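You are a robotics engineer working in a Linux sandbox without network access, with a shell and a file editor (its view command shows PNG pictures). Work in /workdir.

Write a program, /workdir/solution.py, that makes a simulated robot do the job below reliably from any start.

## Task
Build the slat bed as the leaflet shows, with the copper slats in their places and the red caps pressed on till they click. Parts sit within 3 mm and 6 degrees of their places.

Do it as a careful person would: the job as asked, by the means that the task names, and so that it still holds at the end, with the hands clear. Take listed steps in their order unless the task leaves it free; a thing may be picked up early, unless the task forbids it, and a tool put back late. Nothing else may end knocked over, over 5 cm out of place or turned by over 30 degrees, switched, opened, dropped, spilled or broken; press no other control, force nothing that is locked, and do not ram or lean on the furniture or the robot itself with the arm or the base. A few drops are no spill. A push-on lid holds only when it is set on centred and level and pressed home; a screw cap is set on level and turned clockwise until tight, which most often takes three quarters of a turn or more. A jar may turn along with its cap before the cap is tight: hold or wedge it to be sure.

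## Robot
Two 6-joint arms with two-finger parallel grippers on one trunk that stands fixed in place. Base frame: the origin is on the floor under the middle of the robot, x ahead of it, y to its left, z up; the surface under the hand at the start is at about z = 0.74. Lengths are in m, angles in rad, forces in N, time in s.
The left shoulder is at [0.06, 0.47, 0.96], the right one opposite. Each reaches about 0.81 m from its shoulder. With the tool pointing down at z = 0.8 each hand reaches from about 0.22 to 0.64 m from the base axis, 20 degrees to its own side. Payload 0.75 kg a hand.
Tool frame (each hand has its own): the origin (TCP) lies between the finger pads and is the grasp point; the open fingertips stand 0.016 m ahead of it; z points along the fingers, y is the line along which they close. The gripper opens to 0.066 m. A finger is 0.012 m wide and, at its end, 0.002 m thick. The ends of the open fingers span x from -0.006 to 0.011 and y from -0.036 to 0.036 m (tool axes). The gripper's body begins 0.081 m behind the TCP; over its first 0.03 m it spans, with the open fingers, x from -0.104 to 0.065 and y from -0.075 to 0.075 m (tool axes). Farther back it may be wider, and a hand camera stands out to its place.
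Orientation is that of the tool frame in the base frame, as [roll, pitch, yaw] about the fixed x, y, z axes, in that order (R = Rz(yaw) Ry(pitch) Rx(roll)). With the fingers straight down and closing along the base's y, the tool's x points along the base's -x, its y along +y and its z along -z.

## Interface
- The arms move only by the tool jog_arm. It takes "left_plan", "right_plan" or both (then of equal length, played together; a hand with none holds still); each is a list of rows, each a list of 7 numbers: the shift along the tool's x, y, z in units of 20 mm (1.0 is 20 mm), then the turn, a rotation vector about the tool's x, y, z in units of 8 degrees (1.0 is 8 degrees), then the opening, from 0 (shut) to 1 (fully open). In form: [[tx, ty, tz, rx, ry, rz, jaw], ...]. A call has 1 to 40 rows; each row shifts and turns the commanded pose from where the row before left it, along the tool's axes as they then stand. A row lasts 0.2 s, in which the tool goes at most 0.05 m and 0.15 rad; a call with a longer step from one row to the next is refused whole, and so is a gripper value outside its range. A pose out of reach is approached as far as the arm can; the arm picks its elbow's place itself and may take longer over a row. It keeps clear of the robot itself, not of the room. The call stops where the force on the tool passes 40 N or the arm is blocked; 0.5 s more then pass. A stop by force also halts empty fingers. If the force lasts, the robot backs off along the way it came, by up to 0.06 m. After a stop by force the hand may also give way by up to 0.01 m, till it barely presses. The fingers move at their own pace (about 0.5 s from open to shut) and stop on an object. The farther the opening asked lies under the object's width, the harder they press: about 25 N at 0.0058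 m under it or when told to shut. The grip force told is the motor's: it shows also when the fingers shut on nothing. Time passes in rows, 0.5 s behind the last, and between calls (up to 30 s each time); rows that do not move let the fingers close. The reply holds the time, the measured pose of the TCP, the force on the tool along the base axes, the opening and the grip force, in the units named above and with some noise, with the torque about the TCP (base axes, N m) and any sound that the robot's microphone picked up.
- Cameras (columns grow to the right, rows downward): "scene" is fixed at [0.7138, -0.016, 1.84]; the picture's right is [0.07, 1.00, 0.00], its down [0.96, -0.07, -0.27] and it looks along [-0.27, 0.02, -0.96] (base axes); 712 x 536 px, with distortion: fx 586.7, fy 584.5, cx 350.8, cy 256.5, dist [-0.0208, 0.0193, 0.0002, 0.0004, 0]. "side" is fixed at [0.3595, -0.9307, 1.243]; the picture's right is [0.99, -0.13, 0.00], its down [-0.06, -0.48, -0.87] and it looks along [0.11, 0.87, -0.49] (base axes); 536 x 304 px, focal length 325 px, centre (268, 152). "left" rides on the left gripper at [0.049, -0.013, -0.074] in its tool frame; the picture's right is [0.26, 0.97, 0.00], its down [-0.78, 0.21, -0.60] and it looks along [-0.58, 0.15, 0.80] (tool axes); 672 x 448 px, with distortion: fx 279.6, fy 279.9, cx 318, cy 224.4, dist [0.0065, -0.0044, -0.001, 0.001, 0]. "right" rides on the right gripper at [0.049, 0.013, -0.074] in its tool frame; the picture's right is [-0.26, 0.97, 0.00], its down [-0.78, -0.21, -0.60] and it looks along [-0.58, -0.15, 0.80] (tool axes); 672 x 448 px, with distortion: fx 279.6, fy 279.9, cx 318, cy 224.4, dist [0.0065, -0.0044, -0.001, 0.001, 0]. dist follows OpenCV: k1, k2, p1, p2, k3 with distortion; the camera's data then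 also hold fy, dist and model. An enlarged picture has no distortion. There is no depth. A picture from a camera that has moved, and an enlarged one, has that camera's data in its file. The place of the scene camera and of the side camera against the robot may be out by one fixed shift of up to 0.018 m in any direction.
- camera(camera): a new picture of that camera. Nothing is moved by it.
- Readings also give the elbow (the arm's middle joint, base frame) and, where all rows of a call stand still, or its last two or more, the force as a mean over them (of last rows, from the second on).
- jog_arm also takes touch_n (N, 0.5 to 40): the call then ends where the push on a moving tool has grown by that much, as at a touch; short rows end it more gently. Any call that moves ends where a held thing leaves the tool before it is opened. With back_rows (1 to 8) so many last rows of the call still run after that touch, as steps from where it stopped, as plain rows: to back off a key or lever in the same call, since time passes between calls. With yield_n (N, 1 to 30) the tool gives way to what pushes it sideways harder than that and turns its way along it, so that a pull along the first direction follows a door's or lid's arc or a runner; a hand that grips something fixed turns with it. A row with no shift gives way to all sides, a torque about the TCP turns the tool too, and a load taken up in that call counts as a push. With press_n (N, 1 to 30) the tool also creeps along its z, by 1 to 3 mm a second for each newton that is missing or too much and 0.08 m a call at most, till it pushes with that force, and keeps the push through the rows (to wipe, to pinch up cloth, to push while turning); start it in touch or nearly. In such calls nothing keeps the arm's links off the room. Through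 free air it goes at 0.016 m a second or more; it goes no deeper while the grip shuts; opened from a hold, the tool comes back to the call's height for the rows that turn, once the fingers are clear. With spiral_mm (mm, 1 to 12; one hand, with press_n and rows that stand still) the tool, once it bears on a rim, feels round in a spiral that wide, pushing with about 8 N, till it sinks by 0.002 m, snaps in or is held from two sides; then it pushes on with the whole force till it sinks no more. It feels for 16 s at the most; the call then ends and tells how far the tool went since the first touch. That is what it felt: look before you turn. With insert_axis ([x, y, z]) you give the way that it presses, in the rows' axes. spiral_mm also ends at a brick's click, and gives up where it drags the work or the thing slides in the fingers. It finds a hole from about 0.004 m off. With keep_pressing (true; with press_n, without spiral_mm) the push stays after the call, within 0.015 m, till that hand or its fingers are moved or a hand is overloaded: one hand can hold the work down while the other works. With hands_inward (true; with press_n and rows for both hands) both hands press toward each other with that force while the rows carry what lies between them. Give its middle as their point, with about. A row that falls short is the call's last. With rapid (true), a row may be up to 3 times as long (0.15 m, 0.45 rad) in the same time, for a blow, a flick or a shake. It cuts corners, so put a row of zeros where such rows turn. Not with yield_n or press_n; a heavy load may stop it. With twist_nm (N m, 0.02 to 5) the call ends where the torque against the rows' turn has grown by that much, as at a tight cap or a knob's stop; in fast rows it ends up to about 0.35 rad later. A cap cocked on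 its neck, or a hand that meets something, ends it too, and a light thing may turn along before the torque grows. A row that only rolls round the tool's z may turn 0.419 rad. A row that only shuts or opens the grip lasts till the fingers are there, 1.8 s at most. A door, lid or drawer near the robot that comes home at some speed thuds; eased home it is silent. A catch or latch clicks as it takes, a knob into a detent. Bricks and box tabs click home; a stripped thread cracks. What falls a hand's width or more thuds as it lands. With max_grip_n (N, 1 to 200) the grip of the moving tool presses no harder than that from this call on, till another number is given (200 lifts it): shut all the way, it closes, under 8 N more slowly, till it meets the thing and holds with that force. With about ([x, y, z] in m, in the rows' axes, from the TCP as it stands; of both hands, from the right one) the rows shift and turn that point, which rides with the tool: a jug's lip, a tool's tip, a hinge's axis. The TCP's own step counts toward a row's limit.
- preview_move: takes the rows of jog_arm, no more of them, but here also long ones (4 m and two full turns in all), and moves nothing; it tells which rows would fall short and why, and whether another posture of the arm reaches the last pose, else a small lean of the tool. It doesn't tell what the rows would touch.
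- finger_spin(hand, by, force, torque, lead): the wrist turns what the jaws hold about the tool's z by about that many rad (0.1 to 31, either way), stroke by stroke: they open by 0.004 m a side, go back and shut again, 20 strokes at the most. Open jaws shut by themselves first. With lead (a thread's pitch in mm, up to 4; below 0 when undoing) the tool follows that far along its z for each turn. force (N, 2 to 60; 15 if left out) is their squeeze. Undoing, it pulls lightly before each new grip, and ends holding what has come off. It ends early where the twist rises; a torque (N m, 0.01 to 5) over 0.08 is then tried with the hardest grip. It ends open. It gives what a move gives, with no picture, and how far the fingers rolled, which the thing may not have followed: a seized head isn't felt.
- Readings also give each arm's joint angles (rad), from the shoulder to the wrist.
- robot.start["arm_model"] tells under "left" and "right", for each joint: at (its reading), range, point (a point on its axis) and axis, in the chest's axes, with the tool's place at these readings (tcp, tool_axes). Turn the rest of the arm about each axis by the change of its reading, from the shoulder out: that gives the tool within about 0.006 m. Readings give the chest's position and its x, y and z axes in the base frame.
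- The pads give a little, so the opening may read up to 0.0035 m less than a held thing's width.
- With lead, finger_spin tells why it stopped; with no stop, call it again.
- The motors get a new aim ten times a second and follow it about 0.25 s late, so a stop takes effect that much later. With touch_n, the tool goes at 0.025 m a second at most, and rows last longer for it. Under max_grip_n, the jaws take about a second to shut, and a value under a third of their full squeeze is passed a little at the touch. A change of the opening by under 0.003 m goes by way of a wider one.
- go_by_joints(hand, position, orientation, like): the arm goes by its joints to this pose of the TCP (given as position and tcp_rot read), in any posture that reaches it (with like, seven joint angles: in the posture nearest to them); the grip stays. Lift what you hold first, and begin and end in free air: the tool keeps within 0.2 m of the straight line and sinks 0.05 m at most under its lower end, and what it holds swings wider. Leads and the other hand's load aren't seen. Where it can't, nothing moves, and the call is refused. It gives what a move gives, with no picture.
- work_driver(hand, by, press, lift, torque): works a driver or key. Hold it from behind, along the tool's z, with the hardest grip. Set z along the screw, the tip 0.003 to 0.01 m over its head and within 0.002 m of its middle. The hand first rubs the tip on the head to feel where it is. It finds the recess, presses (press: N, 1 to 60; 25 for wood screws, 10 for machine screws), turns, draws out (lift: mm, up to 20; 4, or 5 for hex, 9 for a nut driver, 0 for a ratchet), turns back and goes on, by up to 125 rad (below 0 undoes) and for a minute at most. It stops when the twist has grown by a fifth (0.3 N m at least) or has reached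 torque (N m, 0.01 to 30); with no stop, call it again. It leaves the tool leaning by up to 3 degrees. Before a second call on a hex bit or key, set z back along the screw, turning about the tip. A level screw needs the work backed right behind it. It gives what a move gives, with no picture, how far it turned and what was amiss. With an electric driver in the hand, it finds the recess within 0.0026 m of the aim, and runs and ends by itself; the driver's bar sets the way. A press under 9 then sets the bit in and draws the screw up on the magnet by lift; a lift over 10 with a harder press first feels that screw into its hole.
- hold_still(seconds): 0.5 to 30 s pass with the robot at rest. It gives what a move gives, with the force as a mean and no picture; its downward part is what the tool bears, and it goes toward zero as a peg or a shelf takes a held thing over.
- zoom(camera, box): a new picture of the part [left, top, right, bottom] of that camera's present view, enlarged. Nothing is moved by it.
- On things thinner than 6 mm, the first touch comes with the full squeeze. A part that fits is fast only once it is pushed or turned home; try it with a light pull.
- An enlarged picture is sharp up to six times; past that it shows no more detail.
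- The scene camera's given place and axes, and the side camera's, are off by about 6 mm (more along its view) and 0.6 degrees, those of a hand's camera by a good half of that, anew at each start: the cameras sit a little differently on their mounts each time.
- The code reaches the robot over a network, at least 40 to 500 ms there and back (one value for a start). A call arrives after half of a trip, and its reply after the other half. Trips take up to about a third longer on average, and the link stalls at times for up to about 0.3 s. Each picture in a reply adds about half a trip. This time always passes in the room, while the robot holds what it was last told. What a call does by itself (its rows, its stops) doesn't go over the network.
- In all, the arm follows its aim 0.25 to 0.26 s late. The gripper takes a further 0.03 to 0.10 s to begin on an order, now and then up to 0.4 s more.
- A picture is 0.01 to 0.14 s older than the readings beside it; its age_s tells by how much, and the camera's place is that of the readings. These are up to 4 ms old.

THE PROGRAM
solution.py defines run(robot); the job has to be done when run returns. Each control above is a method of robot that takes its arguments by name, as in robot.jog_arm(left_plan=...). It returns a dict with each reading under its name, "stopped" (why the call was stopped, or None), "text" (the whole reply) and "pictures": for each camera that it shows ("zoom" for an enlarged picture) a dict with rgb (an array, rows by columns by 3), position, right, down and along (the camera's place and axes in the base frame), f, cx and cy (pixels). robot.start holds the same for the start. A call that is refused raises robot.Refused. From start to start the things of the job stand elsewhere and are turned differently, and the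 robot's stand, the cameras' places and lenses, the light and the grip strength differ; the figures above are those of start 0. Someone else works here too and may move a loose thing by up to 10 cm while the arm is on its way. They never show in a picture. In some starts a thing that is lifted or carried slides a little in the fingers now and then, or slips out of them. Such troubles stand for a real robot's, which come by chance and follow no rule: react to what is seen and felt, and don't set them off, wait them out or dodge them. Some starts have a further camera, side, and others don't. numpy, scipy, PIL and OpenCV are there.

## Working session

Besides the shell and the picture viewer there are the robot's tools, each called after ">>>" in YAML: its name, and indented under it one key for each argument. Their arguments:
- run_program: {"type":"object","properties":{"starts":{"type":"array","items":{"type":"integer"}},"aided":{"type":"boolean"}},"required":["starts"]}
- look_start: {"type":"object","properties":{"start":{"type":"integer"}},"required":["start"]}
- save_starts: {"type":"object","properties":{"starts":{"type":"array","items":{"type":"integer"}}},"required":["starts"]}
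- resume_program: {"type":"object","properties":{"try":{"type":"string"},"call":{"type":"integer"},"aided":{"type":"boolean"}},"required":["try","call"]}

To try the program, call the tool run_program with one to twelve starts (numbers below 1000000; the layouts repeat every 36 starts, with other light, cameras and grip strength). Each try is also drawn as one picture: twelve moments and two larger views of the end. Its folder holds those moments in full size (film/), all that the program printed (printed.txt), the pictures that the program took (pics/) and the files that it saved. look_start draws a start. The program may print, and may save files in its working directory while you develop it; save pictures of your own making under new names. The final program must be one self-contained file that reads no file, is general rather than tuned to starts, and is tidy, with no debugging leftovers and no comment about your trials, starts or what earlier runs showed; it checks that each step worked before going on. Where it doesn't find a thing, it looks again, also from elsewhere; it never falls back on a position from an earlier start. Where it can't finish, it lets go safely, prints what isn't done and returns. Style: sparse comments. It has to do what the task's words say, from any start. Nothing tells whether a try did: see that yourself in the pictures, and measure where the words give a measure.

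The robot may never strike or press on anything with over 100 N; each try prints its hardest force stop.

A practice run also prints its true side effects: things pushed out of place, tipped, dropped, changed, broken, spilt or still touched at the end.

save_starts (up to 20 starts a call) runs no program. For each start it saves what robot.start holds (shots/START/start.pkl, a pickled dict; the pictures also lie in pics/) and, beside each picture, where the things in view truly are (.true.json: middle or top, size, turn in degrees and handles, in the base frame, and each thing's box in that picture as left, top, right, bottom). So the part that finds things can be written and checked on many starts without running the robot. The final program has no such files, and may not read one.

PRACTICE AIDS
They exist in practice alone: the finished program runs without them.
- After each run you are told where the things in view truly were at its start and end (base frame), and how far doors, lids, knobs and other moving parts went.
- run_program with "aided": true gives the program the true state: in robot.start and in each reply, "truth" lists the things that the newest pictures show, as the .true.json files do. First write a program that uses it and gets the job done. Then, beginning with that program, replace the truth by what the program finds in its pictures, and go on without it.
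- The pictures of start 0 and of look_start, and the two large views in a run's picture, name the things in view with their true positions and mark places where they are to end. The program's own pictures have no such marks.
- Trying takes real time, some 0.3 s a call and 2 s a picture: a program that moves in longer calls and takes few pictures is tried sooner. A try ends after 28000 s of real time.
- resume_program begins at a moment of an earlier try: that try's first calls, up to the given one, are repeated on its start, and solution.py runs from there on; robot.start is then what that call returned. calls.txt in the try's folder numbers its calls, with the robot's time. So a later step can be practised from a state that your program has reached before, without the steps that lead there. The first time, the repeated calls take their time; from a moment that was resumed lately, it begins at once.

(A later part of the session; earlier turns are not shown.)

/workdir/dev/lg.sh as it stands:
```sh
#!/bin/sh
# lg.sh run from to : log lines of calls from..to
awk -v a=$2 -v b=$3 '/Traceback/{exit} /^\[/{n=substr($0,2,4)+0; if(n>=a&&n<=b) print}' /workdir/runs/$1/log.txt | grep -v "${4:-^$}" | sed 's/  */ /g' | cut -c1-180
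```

>>> run_program:
  starts: [74,77,78,80,81,82,83,84]

```text
start 74: the program ran to its end; ended at 1076 s after 487 calls; force stops 0; side effects: none; picture: runs/026_start74/film.png
truly, at the start (base frame, m): slat frame middle [0.506, -0.059, 0.773], turned 1.0 degrees; slag pan middle [0.57, -0.442, 0.755], turned 1.0 degrees; slat comb middle [0.514, -0.253, 0.768], turned 1.0 degrees; slat comb middle [0.514, -0.283, 0.768], turned 1.0 degrees; steel slat middle [0.515, 0.273, 0.769], turned 2.0 degrees; steel slat middle [0.515, 0.247, 0.769], turned 2.0 degrees; copper slat middle [0.511, 0.377, 0.769], turned 2.0 degrees; steel slat middle [0.516, 0.221, 0.769], turned 2.0 degrees; copper slat middle [0.512, 0.351, 0.769], turned 2.0 degrees; copper slat middle [0.513, 0.325, 0.769], turned 2.0 degrees; steel slat middle [0.517, 0.195, 0.769], turned 2.0 degrees; copper slat middle [0.514, 0.299, 0.769], turned 2.0 degrees; steel slat middle [0.518, 0.169, 0.769], turned 2.0 degrees; steel slat middle [0.519, 0.143, 0.769], turned 2.0 degrees; fence middle [0.515, -0.326, 0.763], turned 1.0 degrees; fence middle [0.516, -0.371, 0.763], turned 1.0 degrees
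truly, at the end (base frame, m): slat frame middle [0.448, -0.005, 0.773], turned 6.0 degrees; slag pan middle [0.448, -0.005, 0.757], turned 6.0 degrees; slat comb middle [0.442, 0.048, 0.768], turned 6.0 degrees; slat comb middle [0.454, -0.059, 0.768], turned 6.0 degrees; steel slat middle [0.564, 0.008, 0.79], turned -84.0 degrees; steel slat middle [0.538, 0.005, 0.79], turned -84.0 degrees; copper slat middle [0.512, 0.002, 0.79], turned 96.0 degrees; steel slat middle [0.487, -0.001, 0.79], turned -84.0 degrees; copper slat middle [0.461, -0.004, 0.79], turned 96.0 degrees; copper slat middle [0.435, -0.006, 0.79], turned -84.0 degrees; steel slat middle [0.409, -0.01, 0.79], turned -84.0 degrees; copper slat middle [0.383, -0.012, 0.79], turned -84.0 degrees; steel slat middle [0.358, -0.015, 0.79], turned -84.0 degrees; steel slat middle [0.331, -0.017, 0.79], turned -84.0 degrees; fence middle [0.439, 0.07, 0.808], turned -174.0 degrees; fence middle [0.456, -0.081, 0.808], turned 6.0 degrees
[333] T: the fingers missed the fence
calls 487 sim 1076s real 943s todo 0

start 77: the program ran to its end; ended at 1226 s after 535 calls; force stops 0; side effects: none; picture: runs/026_start77/film.png
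truly, at the start (base frame, m): slat frame middle [0.512, 0.001, 0.773], turned 85.0 degrees; slag pan middle [0.487, -0.407, 0.755], turned 0.0 degrees; slat comb middle [0.435, -0.217, 0.768], turned 0.0 degrees; slat comb middle [0.435, -0.247, 0.768], turned 0.0 degrees; steel slat middle [0.466, 0.336, 0.769], turned -2.0 degrees; steel slat middle [0.466, 0.31, 0.769], turned -2.0 degrees; copper slat middle [0.469, 0.44, 0.769], turned -2.0 degrees; steel slat middle [0.465, 0.284, 0.769], turned -2.0 degrees; copper slat middle [0.469, 0.414, 0.769], turned -2.0 degrees; copper slat middle [0.468, 0.388, 0.769], turned -2.0 degrees; steel slat middle [0.464, 0.258, 0.769], turned -2.0 degrees; copper slat middle [0.467, 0.362, 0.769], turned -2.0 degrees; steel slat middle [0.463, 0.232, 0.769], turned -2.0 degrees; steel slat middle [0.463, 0.206, 0.769], turned -2.0 degrees; fence middle [0.435, -0.29, 0.763], turned 0.0 degrees; fence middle [0.435, -0.335, 0.763], turned 0.0 degrees
truly, at the end (base frame, m): slat frame middle [0.34, 0.022, 0.773], turned 85.0 degrees; slag pan middle [0.34, 0.022, 0.757], turned 85.0 degrees; slat comb middle [0.286, 0.027, 0.768], turned 85.0 degrees; slat comb middle [0.394, 0.017, 0.768], turned 85.0 degrees; steel slat middle [0.35, 0.138, 0.79], turned -5.0 degrees; steel slat middle [0.348, 0.112, 0.79], turned -5.0 degrees; copper slat middle [0.346, 0.086, 0.79], turned -5.0 degrees; steel slat middle [0.344, 0.06, 0.79], turned -5.0 degrees; copper slat middle [0.34, 0.035, 0.79], turned -5.0 degrees; copper slat middle [0.34, 0.008, 0.79], turned -5.0 degrees; steel slat middle [0.336, -0.017, 0.79], turned -5.0 degrees; copper slat middle [0.334, -0.043, 0.79], turned -5.0 degrees; steel slat middle [0.332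, -0.069, 0.79], turned -5.0 degrees; steel slat middle [0.328, -0.095, 0.79], turned 175.0 degrees; fence middle [0.264, 0.029, 0.808], turned 85.0 degrees; fence middle [0.415, 0.015, 0.808], turned 85.0 degrees
[246] T: stopped in row 9 (left hand): the held thing left the tool; the commanded pose is now the 
calls 535 sim 1226s real 1104s todo 0

start 78: the program ran to its end; ended at 1084 s after 486 calls; force stops 0; side effects: none; picture: runs/026_start78/film.png
truly, at the start (base frame, m): slat frame middle [0.547, 0.045, 0.773], turned -142.0 degrees; slag pan middle [0.637, -0.357, 0.755], turned 0.0 degrees; slat comb middle [0.585, -0.167, 0.768], turned 0.0 degrees; slat comb middle [0.585, -0.197, 0.768], turned 0.0 degrees; steel slat middle [0.588, 0.379, 0.769], turned 0.0 degrees; steel slat middle [0.588, 0.353, 0.769], turned 0.0 degrees; copper slat middle [0.587, 0.483, 0.769], turned 0.0 degrees; steel slat middle [0.588, 0.327, 0.769], turned 0.0 degrees; copper slat middle [0.587, 0.457, 0.769], turned 0.0 degrees; copper slat middle [0.587, 0.431, 0.769], turned 0.0 degrees; steel slat middle [0.589, 0.301, 0.769], turned 0.0 degrees; copper slat middle [0.588, 0.405, 0.769], turned 0.0 degrees; steel slat middle [0.589, 0.275, 0.769], turned 0.0 degrees; steel slat middle [0.589, 0.249, 0.769], turned 0.0 degrees; fence middle [0.585, -0.24, 0.763], turned 0.0 degrees; fence middle [0.585, -0.285, 0.763], turned 0.0 degrees
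truly, at the end (base frame, m): slat frame middle [0.458, 0.044, 0.773], turned -142.0 degrees; slag pan middle [0.457, 0.044, 0.757], turned 38.0 degrees; slat comb middle [0.425, 0.087, 0.768], turned 39.0 degrees; slat comb middle [0.492, 0.002, 0.768], turned 38.0 degrees; steel slat middle [0.55, 0.117, 0.79], turned -52.0 degrees; steel slat middle [0.531, 0.101, 0.79], turned -52.0 degrees; copper slat middle [0.51, 0.084, 0.79], turned -52.0 degrees; steel slat middle [0.489, 0.069, 0.79], turned -52.0 degrees; copper slat middle [0.469, 0.053, 0.79], turned -52.0 degrees; copper slat middle [0.449, 0.036, 0.79], turned -52.0 degrees; steel slat middle [0.428, 0.02, 0.79], turned -52.0 degrees; copper slat middle [0.409, 0.003, 0.79], turned -52.0 degrees; steel slat middle [0.388, -0.013, 0.79], turned -52.0 degrees; steel slat middle [0.367, -0.029, 0.79], turned -52.0 degrees; fence middle [0.412, 0.104, 0.808], turned 38.0 degrees; fence middle [0.505, -0.015, 0.808], turned 38.0 degrees
calls 486 sim 1084s real 954s todo 0

start 80: the program ran to its end; ended at 1299 s after 600 calls; force stops 0; side effects: none; picture: runs/026_start80/film.png
truly, at the start (base frame, m): slat frame middle [0.573, 0.019, 0.773], turned -10.0 degrees; slag pan middle [0.606, -0.394, 0.755], turned -1.0 degrees; slat comb middle [0.558, -0.203, 0.768], turned -1.0 degrees; slat comb middle [0.557, -0.233, 0.768], turned -1.0 degrees; steel slat middle [0.557, 0.323, 0.769], turned -8.0 degrees; steel slat middle [0.554, 0.298, 0.769], turned -8.0 degrees; copper slat middle [0.572, 0.426, 0.769], turned -8.0 degrees; steel slat middle [0.55, 0.272, 0.769], turned -8.0 degrees; copper slat middle [0.568, 0.401, 0.769], turned -8.0 degrees; copper slat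 middle [0.564, 0.375, 0.769], turned -8.0 degrees; steel slat middle [0.546, 0.246, 0.769], turned -8.0 degrees; copper slat middle [0.561, 0.349, 0.769], turned -8.0 degrees; steel slat middle [0.543, 0.22, 0.769], turned -8.0 degrees; steel slat middle [0.539, 0.195, 0.769], turned -8.0 degrees; fence middle [0.556, -0.276, 0.763], turned -1.0 degrees; fence middle [0.555, -0.321, 0.763], turned -1.0 degrees
truly, at the end (base frame, m): slat frame middle [0.413, 0.019, 0.771], turned -1.0 degrees; slag pan middle [0.413, 0.019, 0.755], turned -1.0 degrees; slat comb middle [0.413, 0.073, 0.767], turned -1.0 degrees; slat comb middle [0.411, -0.035, 0.767], turned -1.0 degrees; steel slat middle [0.528, 0.019, 0.79], turned -91.0 degrees; steel slat middle [0.503, 0.018, 0.79], turned -91.0 degrees; copper slat middle [0.477, 0.018, 0.789], turned -91.0 degrees; steel slat middle [0.451, 0.019, 0.789], turned -91.0 degrees; copper slat middle [0.425, 0.019, 0.788], turned -90.0 degrees; copper slat middle [0.398, 0.02, 0.788], turned -91.0 degrees; steel slat middle [0.373, 0.019, 0.788], turned -91.0 degrees; copper slat middle [0.347, 0.019, 0.787], turned -91.0 degrees; steel slat middle [0.321, 0.021, 0.787], turned -91.0 degrees; steel slat middle [0.295, 0.021, 0.787], turned -91.0 degrees; fence middle [0.412, 0.095, 0.806], turned 179.0 degrees; fence middle [0.411, -0.057, 0.806], turned -1.0 degrees
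[461] T: the cap does not go in
calls 600 sim 1299s real 1240s todo 0

start 81: the program ran to its end; ended at 1301 s after 551 calls; force stops 0; side effects: none; picture: runs/026_start81/film.png
truly, at the start (base frame, m): slat frame middle [0.571, 0.027, 0.773], turned -3.0 degrees; slag pan middle [0.587, -0.407, 0.755], turned 0.0 degrees; slat comb middle [0.535, -0.217, 0.768], turned 0.0 degrees; slat comb middle [0.535, -0.247, 0.768], turned 0.0 degrees; steel slat middle [0.521, 0.331, 0.769], turned -10.0 degrees; steel slat middle [0.517, 0.306, 0.769], turned -10.0 degrees; copper slat middle [0.539, 0.434, 0.769], turned -10.0 degrees; steel slat middle [0.512, 0.28, 0.769], turned -10.0 degrees; copper slat middle [0.535, 0.408, 0.769], turned -10.0 degrees; copper slat middle [0.53, 0.383, 0.769], turned -10.0 degrees; steel slat middle [0.508, 0.255, 0.769], turned -10.0 degrees; copper slat middle [0.526, 0.357, 0.769], turned -10.0 degrees; steel slat middle [0.503, 0.229, 0.769], turned -10.0 degrees; steel slat middle [0.499, 0.203, 0.769], turned -10.0 degrees; fence middle [0.535, -0.29, 0.763], turned 0.0 degrees; fence middle [0.535, -0.335, 0.763], turned 0.0 degrees
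truly, at the end (base frame, m): slat frame middle [0.41, 0.028, 0.771], turned -3.0 degrees; slag pan middle [0.409, 0.028, 0.755], turned -3.0 degrees; slat comb middle [0.413, 0.081, 0.767], turned 177.0 degrees; slat comb middle [0.407, -0.026, 0.767], turned -3.0 degrees; steel slat middle [0.527, 0.021, 0.79], turned 87.0 degrees; steel slat middle [0.5, 0.023, 0.79], turned 87.0 degrees; copper slat middle [0.474, 0.025, 0.789], turned -93.0 degrees; steel slat middle [0.448, 0.026, 0.789], turned -93.0 degrees; copper slat middle [0.422, 0.027, 0.788], turned -93.0 degrees; copper slat middle [0.396, 0.029, 0.788], turned -93.0 degrees; steel slat middle [0.37, 0.031, 0.788], turned -93.0 degrees; copper slat middle [0.345, 0.032, 0.787], turned -93.0 degrees; steel slat middle [0.319, 0.034, 0.787], turned -93.0 degrees; steel slat middle [0.293, 0.034, 0.787], turned -93.0 degrees; fence middle [0.414, 0.103, 0.806], turned 177.0 degrees; fence middle [0.405, -0.048, 0.806], turned -3.0 degrees
[524] T: the cap does not sit right
calls 551 sim 1301s real 1143s todo 0

start 82: the program ran to its end; ended at 407 s after 168 calls; force stops 0; side effects: none; picture: runs/026_start82/film.png
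truly, at the start (base frame, m): slat frame middle [0.498, -0.024, 0.773], turned -13.0 degrees; slag pan middle [0.537, -0.457, 0.755], turned 0.0 degrees; slat comb middle [0.485, -0.267, 0.768], turned 0.0 degrees; slat comb middle [0.485, -0.297, 0.768], turned 0.0 degrees; steel slat middle [0.442, 0.281, 0.769], turned -6.0 degrees; steel slat middle [0.439, 0.255, 0.769], turned -6.0 degrees; copper slat middle [0.452, 0.385, 0.769], turned -6.0 degrees; steel slat middle [0.437, 0.229, 0.769], turned -6.0 degrees; copper slat middle [0.449, 0.359, 0.769], turned -6.0 degrees; copper slat middle [0.447, 0.333, 0.769], turned -6.0 degrees; steel slat middle [0.434, 0.203, 0.769], turned -6.0 degrees; copper slat middle [0.444, 0.307, 0.769], turned -6.0 degrees; steel slat middle [0.432, 0.178, 0.769], turned -6.0 degrees; steel slat middle [0.429, 0.152, 0.769], turned -6.0 degrees; fence middle [0.524, -0.198, 0.758], turned -1.0 degrees; fence middle [0.481, -0.34, 0.763], turned -175.0 degrees
truly, at the end (base frame, m): slat frame middle [0.498, -0.024, 0.773], turned -13.0 degrees; slag pan middle [0.537, -0.457, 0.755], turned 0.0 degrees; slat comb middle [0.485, -0.267, 0.768], turned 0.0 degrees; slat comb middle [0.485, -0.297, 0.768], turned 0.0 degrees; steel slat middle [0.442, 0.281, 0.769], turned -6.0 degrees; steel slat middle [0.439, 0.255, 0.769], turned -6.0 degrees; copper slat middle [0.452, 0.385, 0.769], turned -6.0 degrees; steel slat middle [0.437, 0.229, 0.769], turned -6.0 degrees; copper slat middle [0.449, 0.359, 0.769], turned -6.0 degrees; copper slat middle [0.447, 0.333, 0.769], turned -6.0 degrees; steel slat middle [0.434, 0.203, 0.769], turned -6.0 degrees; copper slat middle [0.444, 0.307, 0.769], turned -6.0 degrees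; steel slat middle [0.432, 0.178, 0.769], turned -6.0 degrees; steel slat middle [0.429, 0.152, 0.769], turned -6.0 degrees; fence middle [0.524, -0.198, 0.758], turned -1.0 degrees; fence middle [0.481, -0.34, 0.763], turned -175.0 degrees
[54] T: cannot find the cap
[73] T: cannot find the cap
[92] T: cannot find the cap
[111] T: cannot find the cap
[130] T: cannot find the cap
[149] T: cannot find the cap
[168] T: cannot find the cap
EXC Trouble('cannot find the cap') (1422, 'find')
calls 168 sim 407s real 318s todo 19

start 83: the program ran to its end; ended at 1431 s after 536 calls; force stops 0; side effects: none; picture: runs/026_start83/film.png
truly, at the start (base frame, m): slat frame middle [0.512, -0.102, 0.773], turned -92.0 degrees; slag pan middle [0.554, -0.517, 0.755], turned -4.0 degrees; slat comb middle [0.515, -0.324, 0.768], turned -4.0 degrees; slat comb middle [0.513, -0.354, 0.768], turned -4.0 degrees; steel slat middle [0.538, 0.238, 0.769], turned 10.0 degrees; steel slat middle [0.543, 0.212, 0.769], turned 10.0 degrees; copper slat middle [0.52, 0.34, 0.769], turned 10.0 degrees; steel slat middle [0.547, 0.187, 0.769], turned 10.0 degrees; copper slat middle [0.525, 0.315, 0.769], turned 10.0 degrees; copper slat middle [0.529, 0.289, 0.769], turned 10.0 degrees; steel slat middle [0.552, 0.161, 0.769], turned 10.0 degrees; copper slat middle [0.534, 0.264, 0.769], turned 10.0 degrees; steel slat middle [0.556, 0.136, 0.769], turned 10.0 degrees; steel slat middle [0.561, 0.11, 0.769], turned 10.0 degrees; fence middle [0.51, -0.397, 0.763], turned -4.0 degrees; fence middle [0.507, -0.441, 0.763], turned -4.0 degrees
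truly, at the end (base frame, m): slat frame middle [0.401, -0.091, 0.773], turned -92.0 degrees; slag pan middle [0.4, -0.091, 0.757], turned 88.0 degrees; slat comb middle [0.347, -0.09, 0.768], turned 88.0 degrees; slat comb middle [0.455, -0.093, 0.768], turned 88.0 degrees; steel slat middle [0.406, 0.026, 0.79], turned -2.0 degrees; steel slat middle [0.404, 0.0, 0.79], turned -2.0 degrees; copper slat middle [0.403, -0.027, 0.79], turned -1.0 degrees; steel slat middle [0.402, -0.052, 0.79], turned -2.0 degrees; copper slat middle [0.4, -0.079, 0.79], turned -1.0 degrees; copper slat middle [0.399, -0.104, 0.79], turned 178.0 degrees; steel slat middle [0.398, -0.13, 0.79], turned 179.0 degrees; copper slat middle [0.398, -0.156, 0.79], turned 178.0 degrees; steel slat middle [0.397, -0.182, 0.79], turned -2.0 degrees; steel slat middle [0.397, -0.208, 0.79], turned -2.0 degrees; fence middle [0.325, -0.088, 0.808], turned 88.0 degrees; fence middle [0.477, -0.094, 0.808], turned 88.0 degrees
calls 536 sim 1431s real 1201s todo 0

start 84: the program ran to its end; ended at 1209 s after 535 calls; force stops 0; side effects: none; picture: runs/026_start84/film.png
truly, at the start (base frame, m): slat frame middle [0.558, -0.03, 0.773], turned -171.0 degrees; slag pan middle [0.628, -0.441, 0.755], turned 2.0 degrees; slat comb middle [0.571, -0.253, 0.768], turned 2.0 degrees; slat comb middle [0.572, -0.283, 0.768], turned 2.0 degrees; steel slat middle [0.616, 0.293, 0.769], turned 2.0 degrees; steel slat middle [0.617, 0.267, 0.769], turned 2.0 degrees; copper slat middle [0.613, 0.397, 0.769], turned 2.0 degrees; steel slat middle [0.618, 0.241, 0.769], turned 2.0 degrees; copper slat middle [0.614, 0.371, 0.769], turned 2.0 degrees; copper slat middle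 [0.614, 0.345, 0.769], turned 2.0 degrees; steel slat middle [0.618, 0.215, 0.769], turned 2.0 degrees; copper slat middle [0.615, 0.319, 0.769], turned 2.0 degrees; steel slat middle [0.619, 0.189, 0.769], turned 2.0 degrees; steel slat middle [0.62, 0.163, 0.769], turned 2.0 degrees; fence middle [0.573, -0.326, 0.763], turned 2.0 degrees; fence middle [0.574, -0.371, 0.763], turned 2.0 degrees
truly, at the end (base frame, m): slat frame middle [0.435, 0.008, 0.771], turned -171.0 degrees; slag pan middle [0.436, 0.008, 0.755], turned 9.0 degrees; slat comb middle [0.426, 0.062, 0.766], turned 9.0 degrees; slat comb middle [0.443, -0.046, 0.767], turned 9.0 degrees; steel slat middle [0.549, 0.027, 0.79], turned -81.0 degrees; steel slat middle [0.524, 0.023, 0.79], turned -81.0 degrees; copper slat middle [0.499, 0.018, 0.789], turned -81.0 degrees; steel slat middle [0.472, 0.014, 0.789], turned -81.0 degrees; copper slat middle [0.447, 0.01, 0.788], turned -81.0 degrees; copper slat middle [0.422, 0.005, 0.788], turned -81.0 degrees; steel slat middle [0.396, 0.001, 0.787], turned -81.0 degrees; copper slat middle [0.37, -0.001, 0.787], turned -81.0 degrees; steel slat middle [0.344, -0.006, 0.787], turned -81.0 degrees; steel slat middle [0.319, -0.01, 0.786], turned -81.0 degrees; fence middle [0.422, 0.084, 0.806], turned 9.0 degrees; fence middle [0.446, -0.066, 0.806], turned 9.0 degrees
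[233] T: stopped in row 10 (left hand): the held thing left the tool; the commanded pose is now the
calls 535 sim 1209s real 1096s todo 0
```

View /workdir/runs/026_start82/film.png

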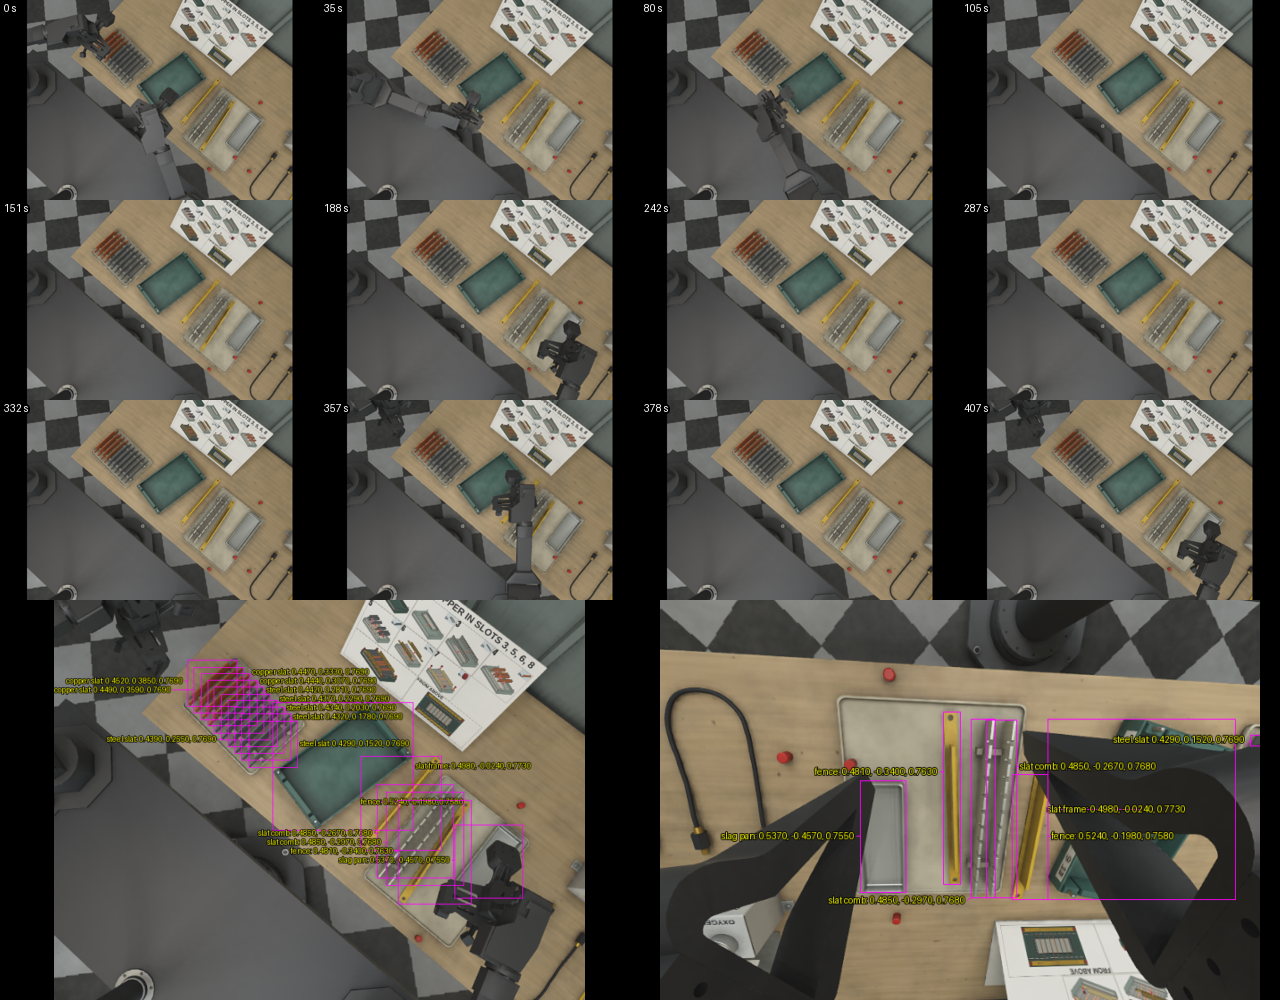

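```bash
cd /workdir; sh dev/lg.sh 026_start82 30 60 ' \. \|route' | cut -c1-200 | tail -50; ls runs/026_start82/pics | head -60
```

```text
[ 32] fit 0032_014 right f280 frame:0.79/415 tr:0.69/62 co:0.69/45 co:0.69/23 fe:0.89/68 fe:0.83/17 z2=3 d [ 0.3 -0.1 -0. ] (489.9 -21.9 739.9 | -12.9 t0.0) 0.2s
[ 34] fit 0034_015 right f280 frame:0.79/192 tr:0.73/83 co:0.69/165 co:0.76/177 fe:0.91/161 fe:0.77/170 z2=5 d [-0.2 -0.4 -0. ] (489.6 -22.2 739.9 | -12.9 t0.0) 0.3s
[ 36] fit 0036_016 right f280 frame:0.79/324 tr:0.73/199 co:0.62/144 co:0.67/122 fe:0.77/136 fe:0.88/95 z2=2 d [-0.2 0. 0. ] (489.4 -22.2 739.9 | -12.9 t0.0) 0.1s
[ 39] find cap cap cap cap
[ 40] locate cap 
[ 41] fit 0041_017 scene f3542 cap:0.68/32 z2=0 d [-0.7 1.9 0. ] (404.0 -498.3 745.0 | 0.3 t0.0) 0.2s
[ 41] locate cap 
[ 42] fit 0042_018 scene f3542 cap:0.68/39 z2=0 d [ 0.1 1.2 -0. ] (279.1 -438.2 740.0 | 0.3 t0.0) 0.2s
[ 42] locate cap 
[ 43] fit 0043_019 scene f3537 cap:0.70/41 z2=0 d [ 0.8 0. -0. ] (397.4 -594.1 740.0 | 0.3 t0.0) 0.2s
[ 43] locate cap 
[ 44] locate cap 
[ 47] locate cap left
[ 49] locate cap left
[ 52] locate cap right
[ 54] locate cap right
[ 54] TROUBLE cannot find the cap
[ 54] recover
[ 57] fit 0057_020 scene f1515 frame:0.79/647 z2=0 d [ 0. -0. -0.] (489.5 -22.2 739.9 | -12.9 t0.0) 0.0s
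[ 58] find cap cap cap cap
[ 59] locate cap 
[ 60] fit 0060_021 scene f3537 cap:0.69/32 z2=0 d [-0.7 1.6 0. ] (403.9 -498.3 745.0 | 0.3 t0.0) 0.2s
[ 60] locate cap 
000_left.json
000_left.png
000_right.json
000_right.png
000_scene.json
000_scene.png
000_side.json
000_side.png
004_scene.json
004_scene.png
005_scene.json
005_scene.png
006_zoom.json
006_zoom.png
007_zoom.json
007_zoom.png
008_zoom.json
008_zoom.png
009_zoom.json
009_zoom.png
010_scene.json
010_scene.png
011_zoom.json
011_zoom.png
012_zoom.json
012_zoom.png
013_zoom.json
013_zoom.png
017_left.json
017_left.png
019_left.json
019_left.png
022_left.json
022_left.png
025_left.json
025_left.png
028_left.json
028_left.png
032_right.json
032_right.png
035_right.json
035_right.png
041_right.json
041_right.png
044_right.json
044_right.png
047_right.json
047_right.png
051_scene.json
051_scene.png
052_scene.json
052_scene.png
053_zoom.json
053_zoom.png
054_zoom.json
054_zoom.png
055_zoom.json
055_zoom.png
056_scene.json
056_scene.png
```

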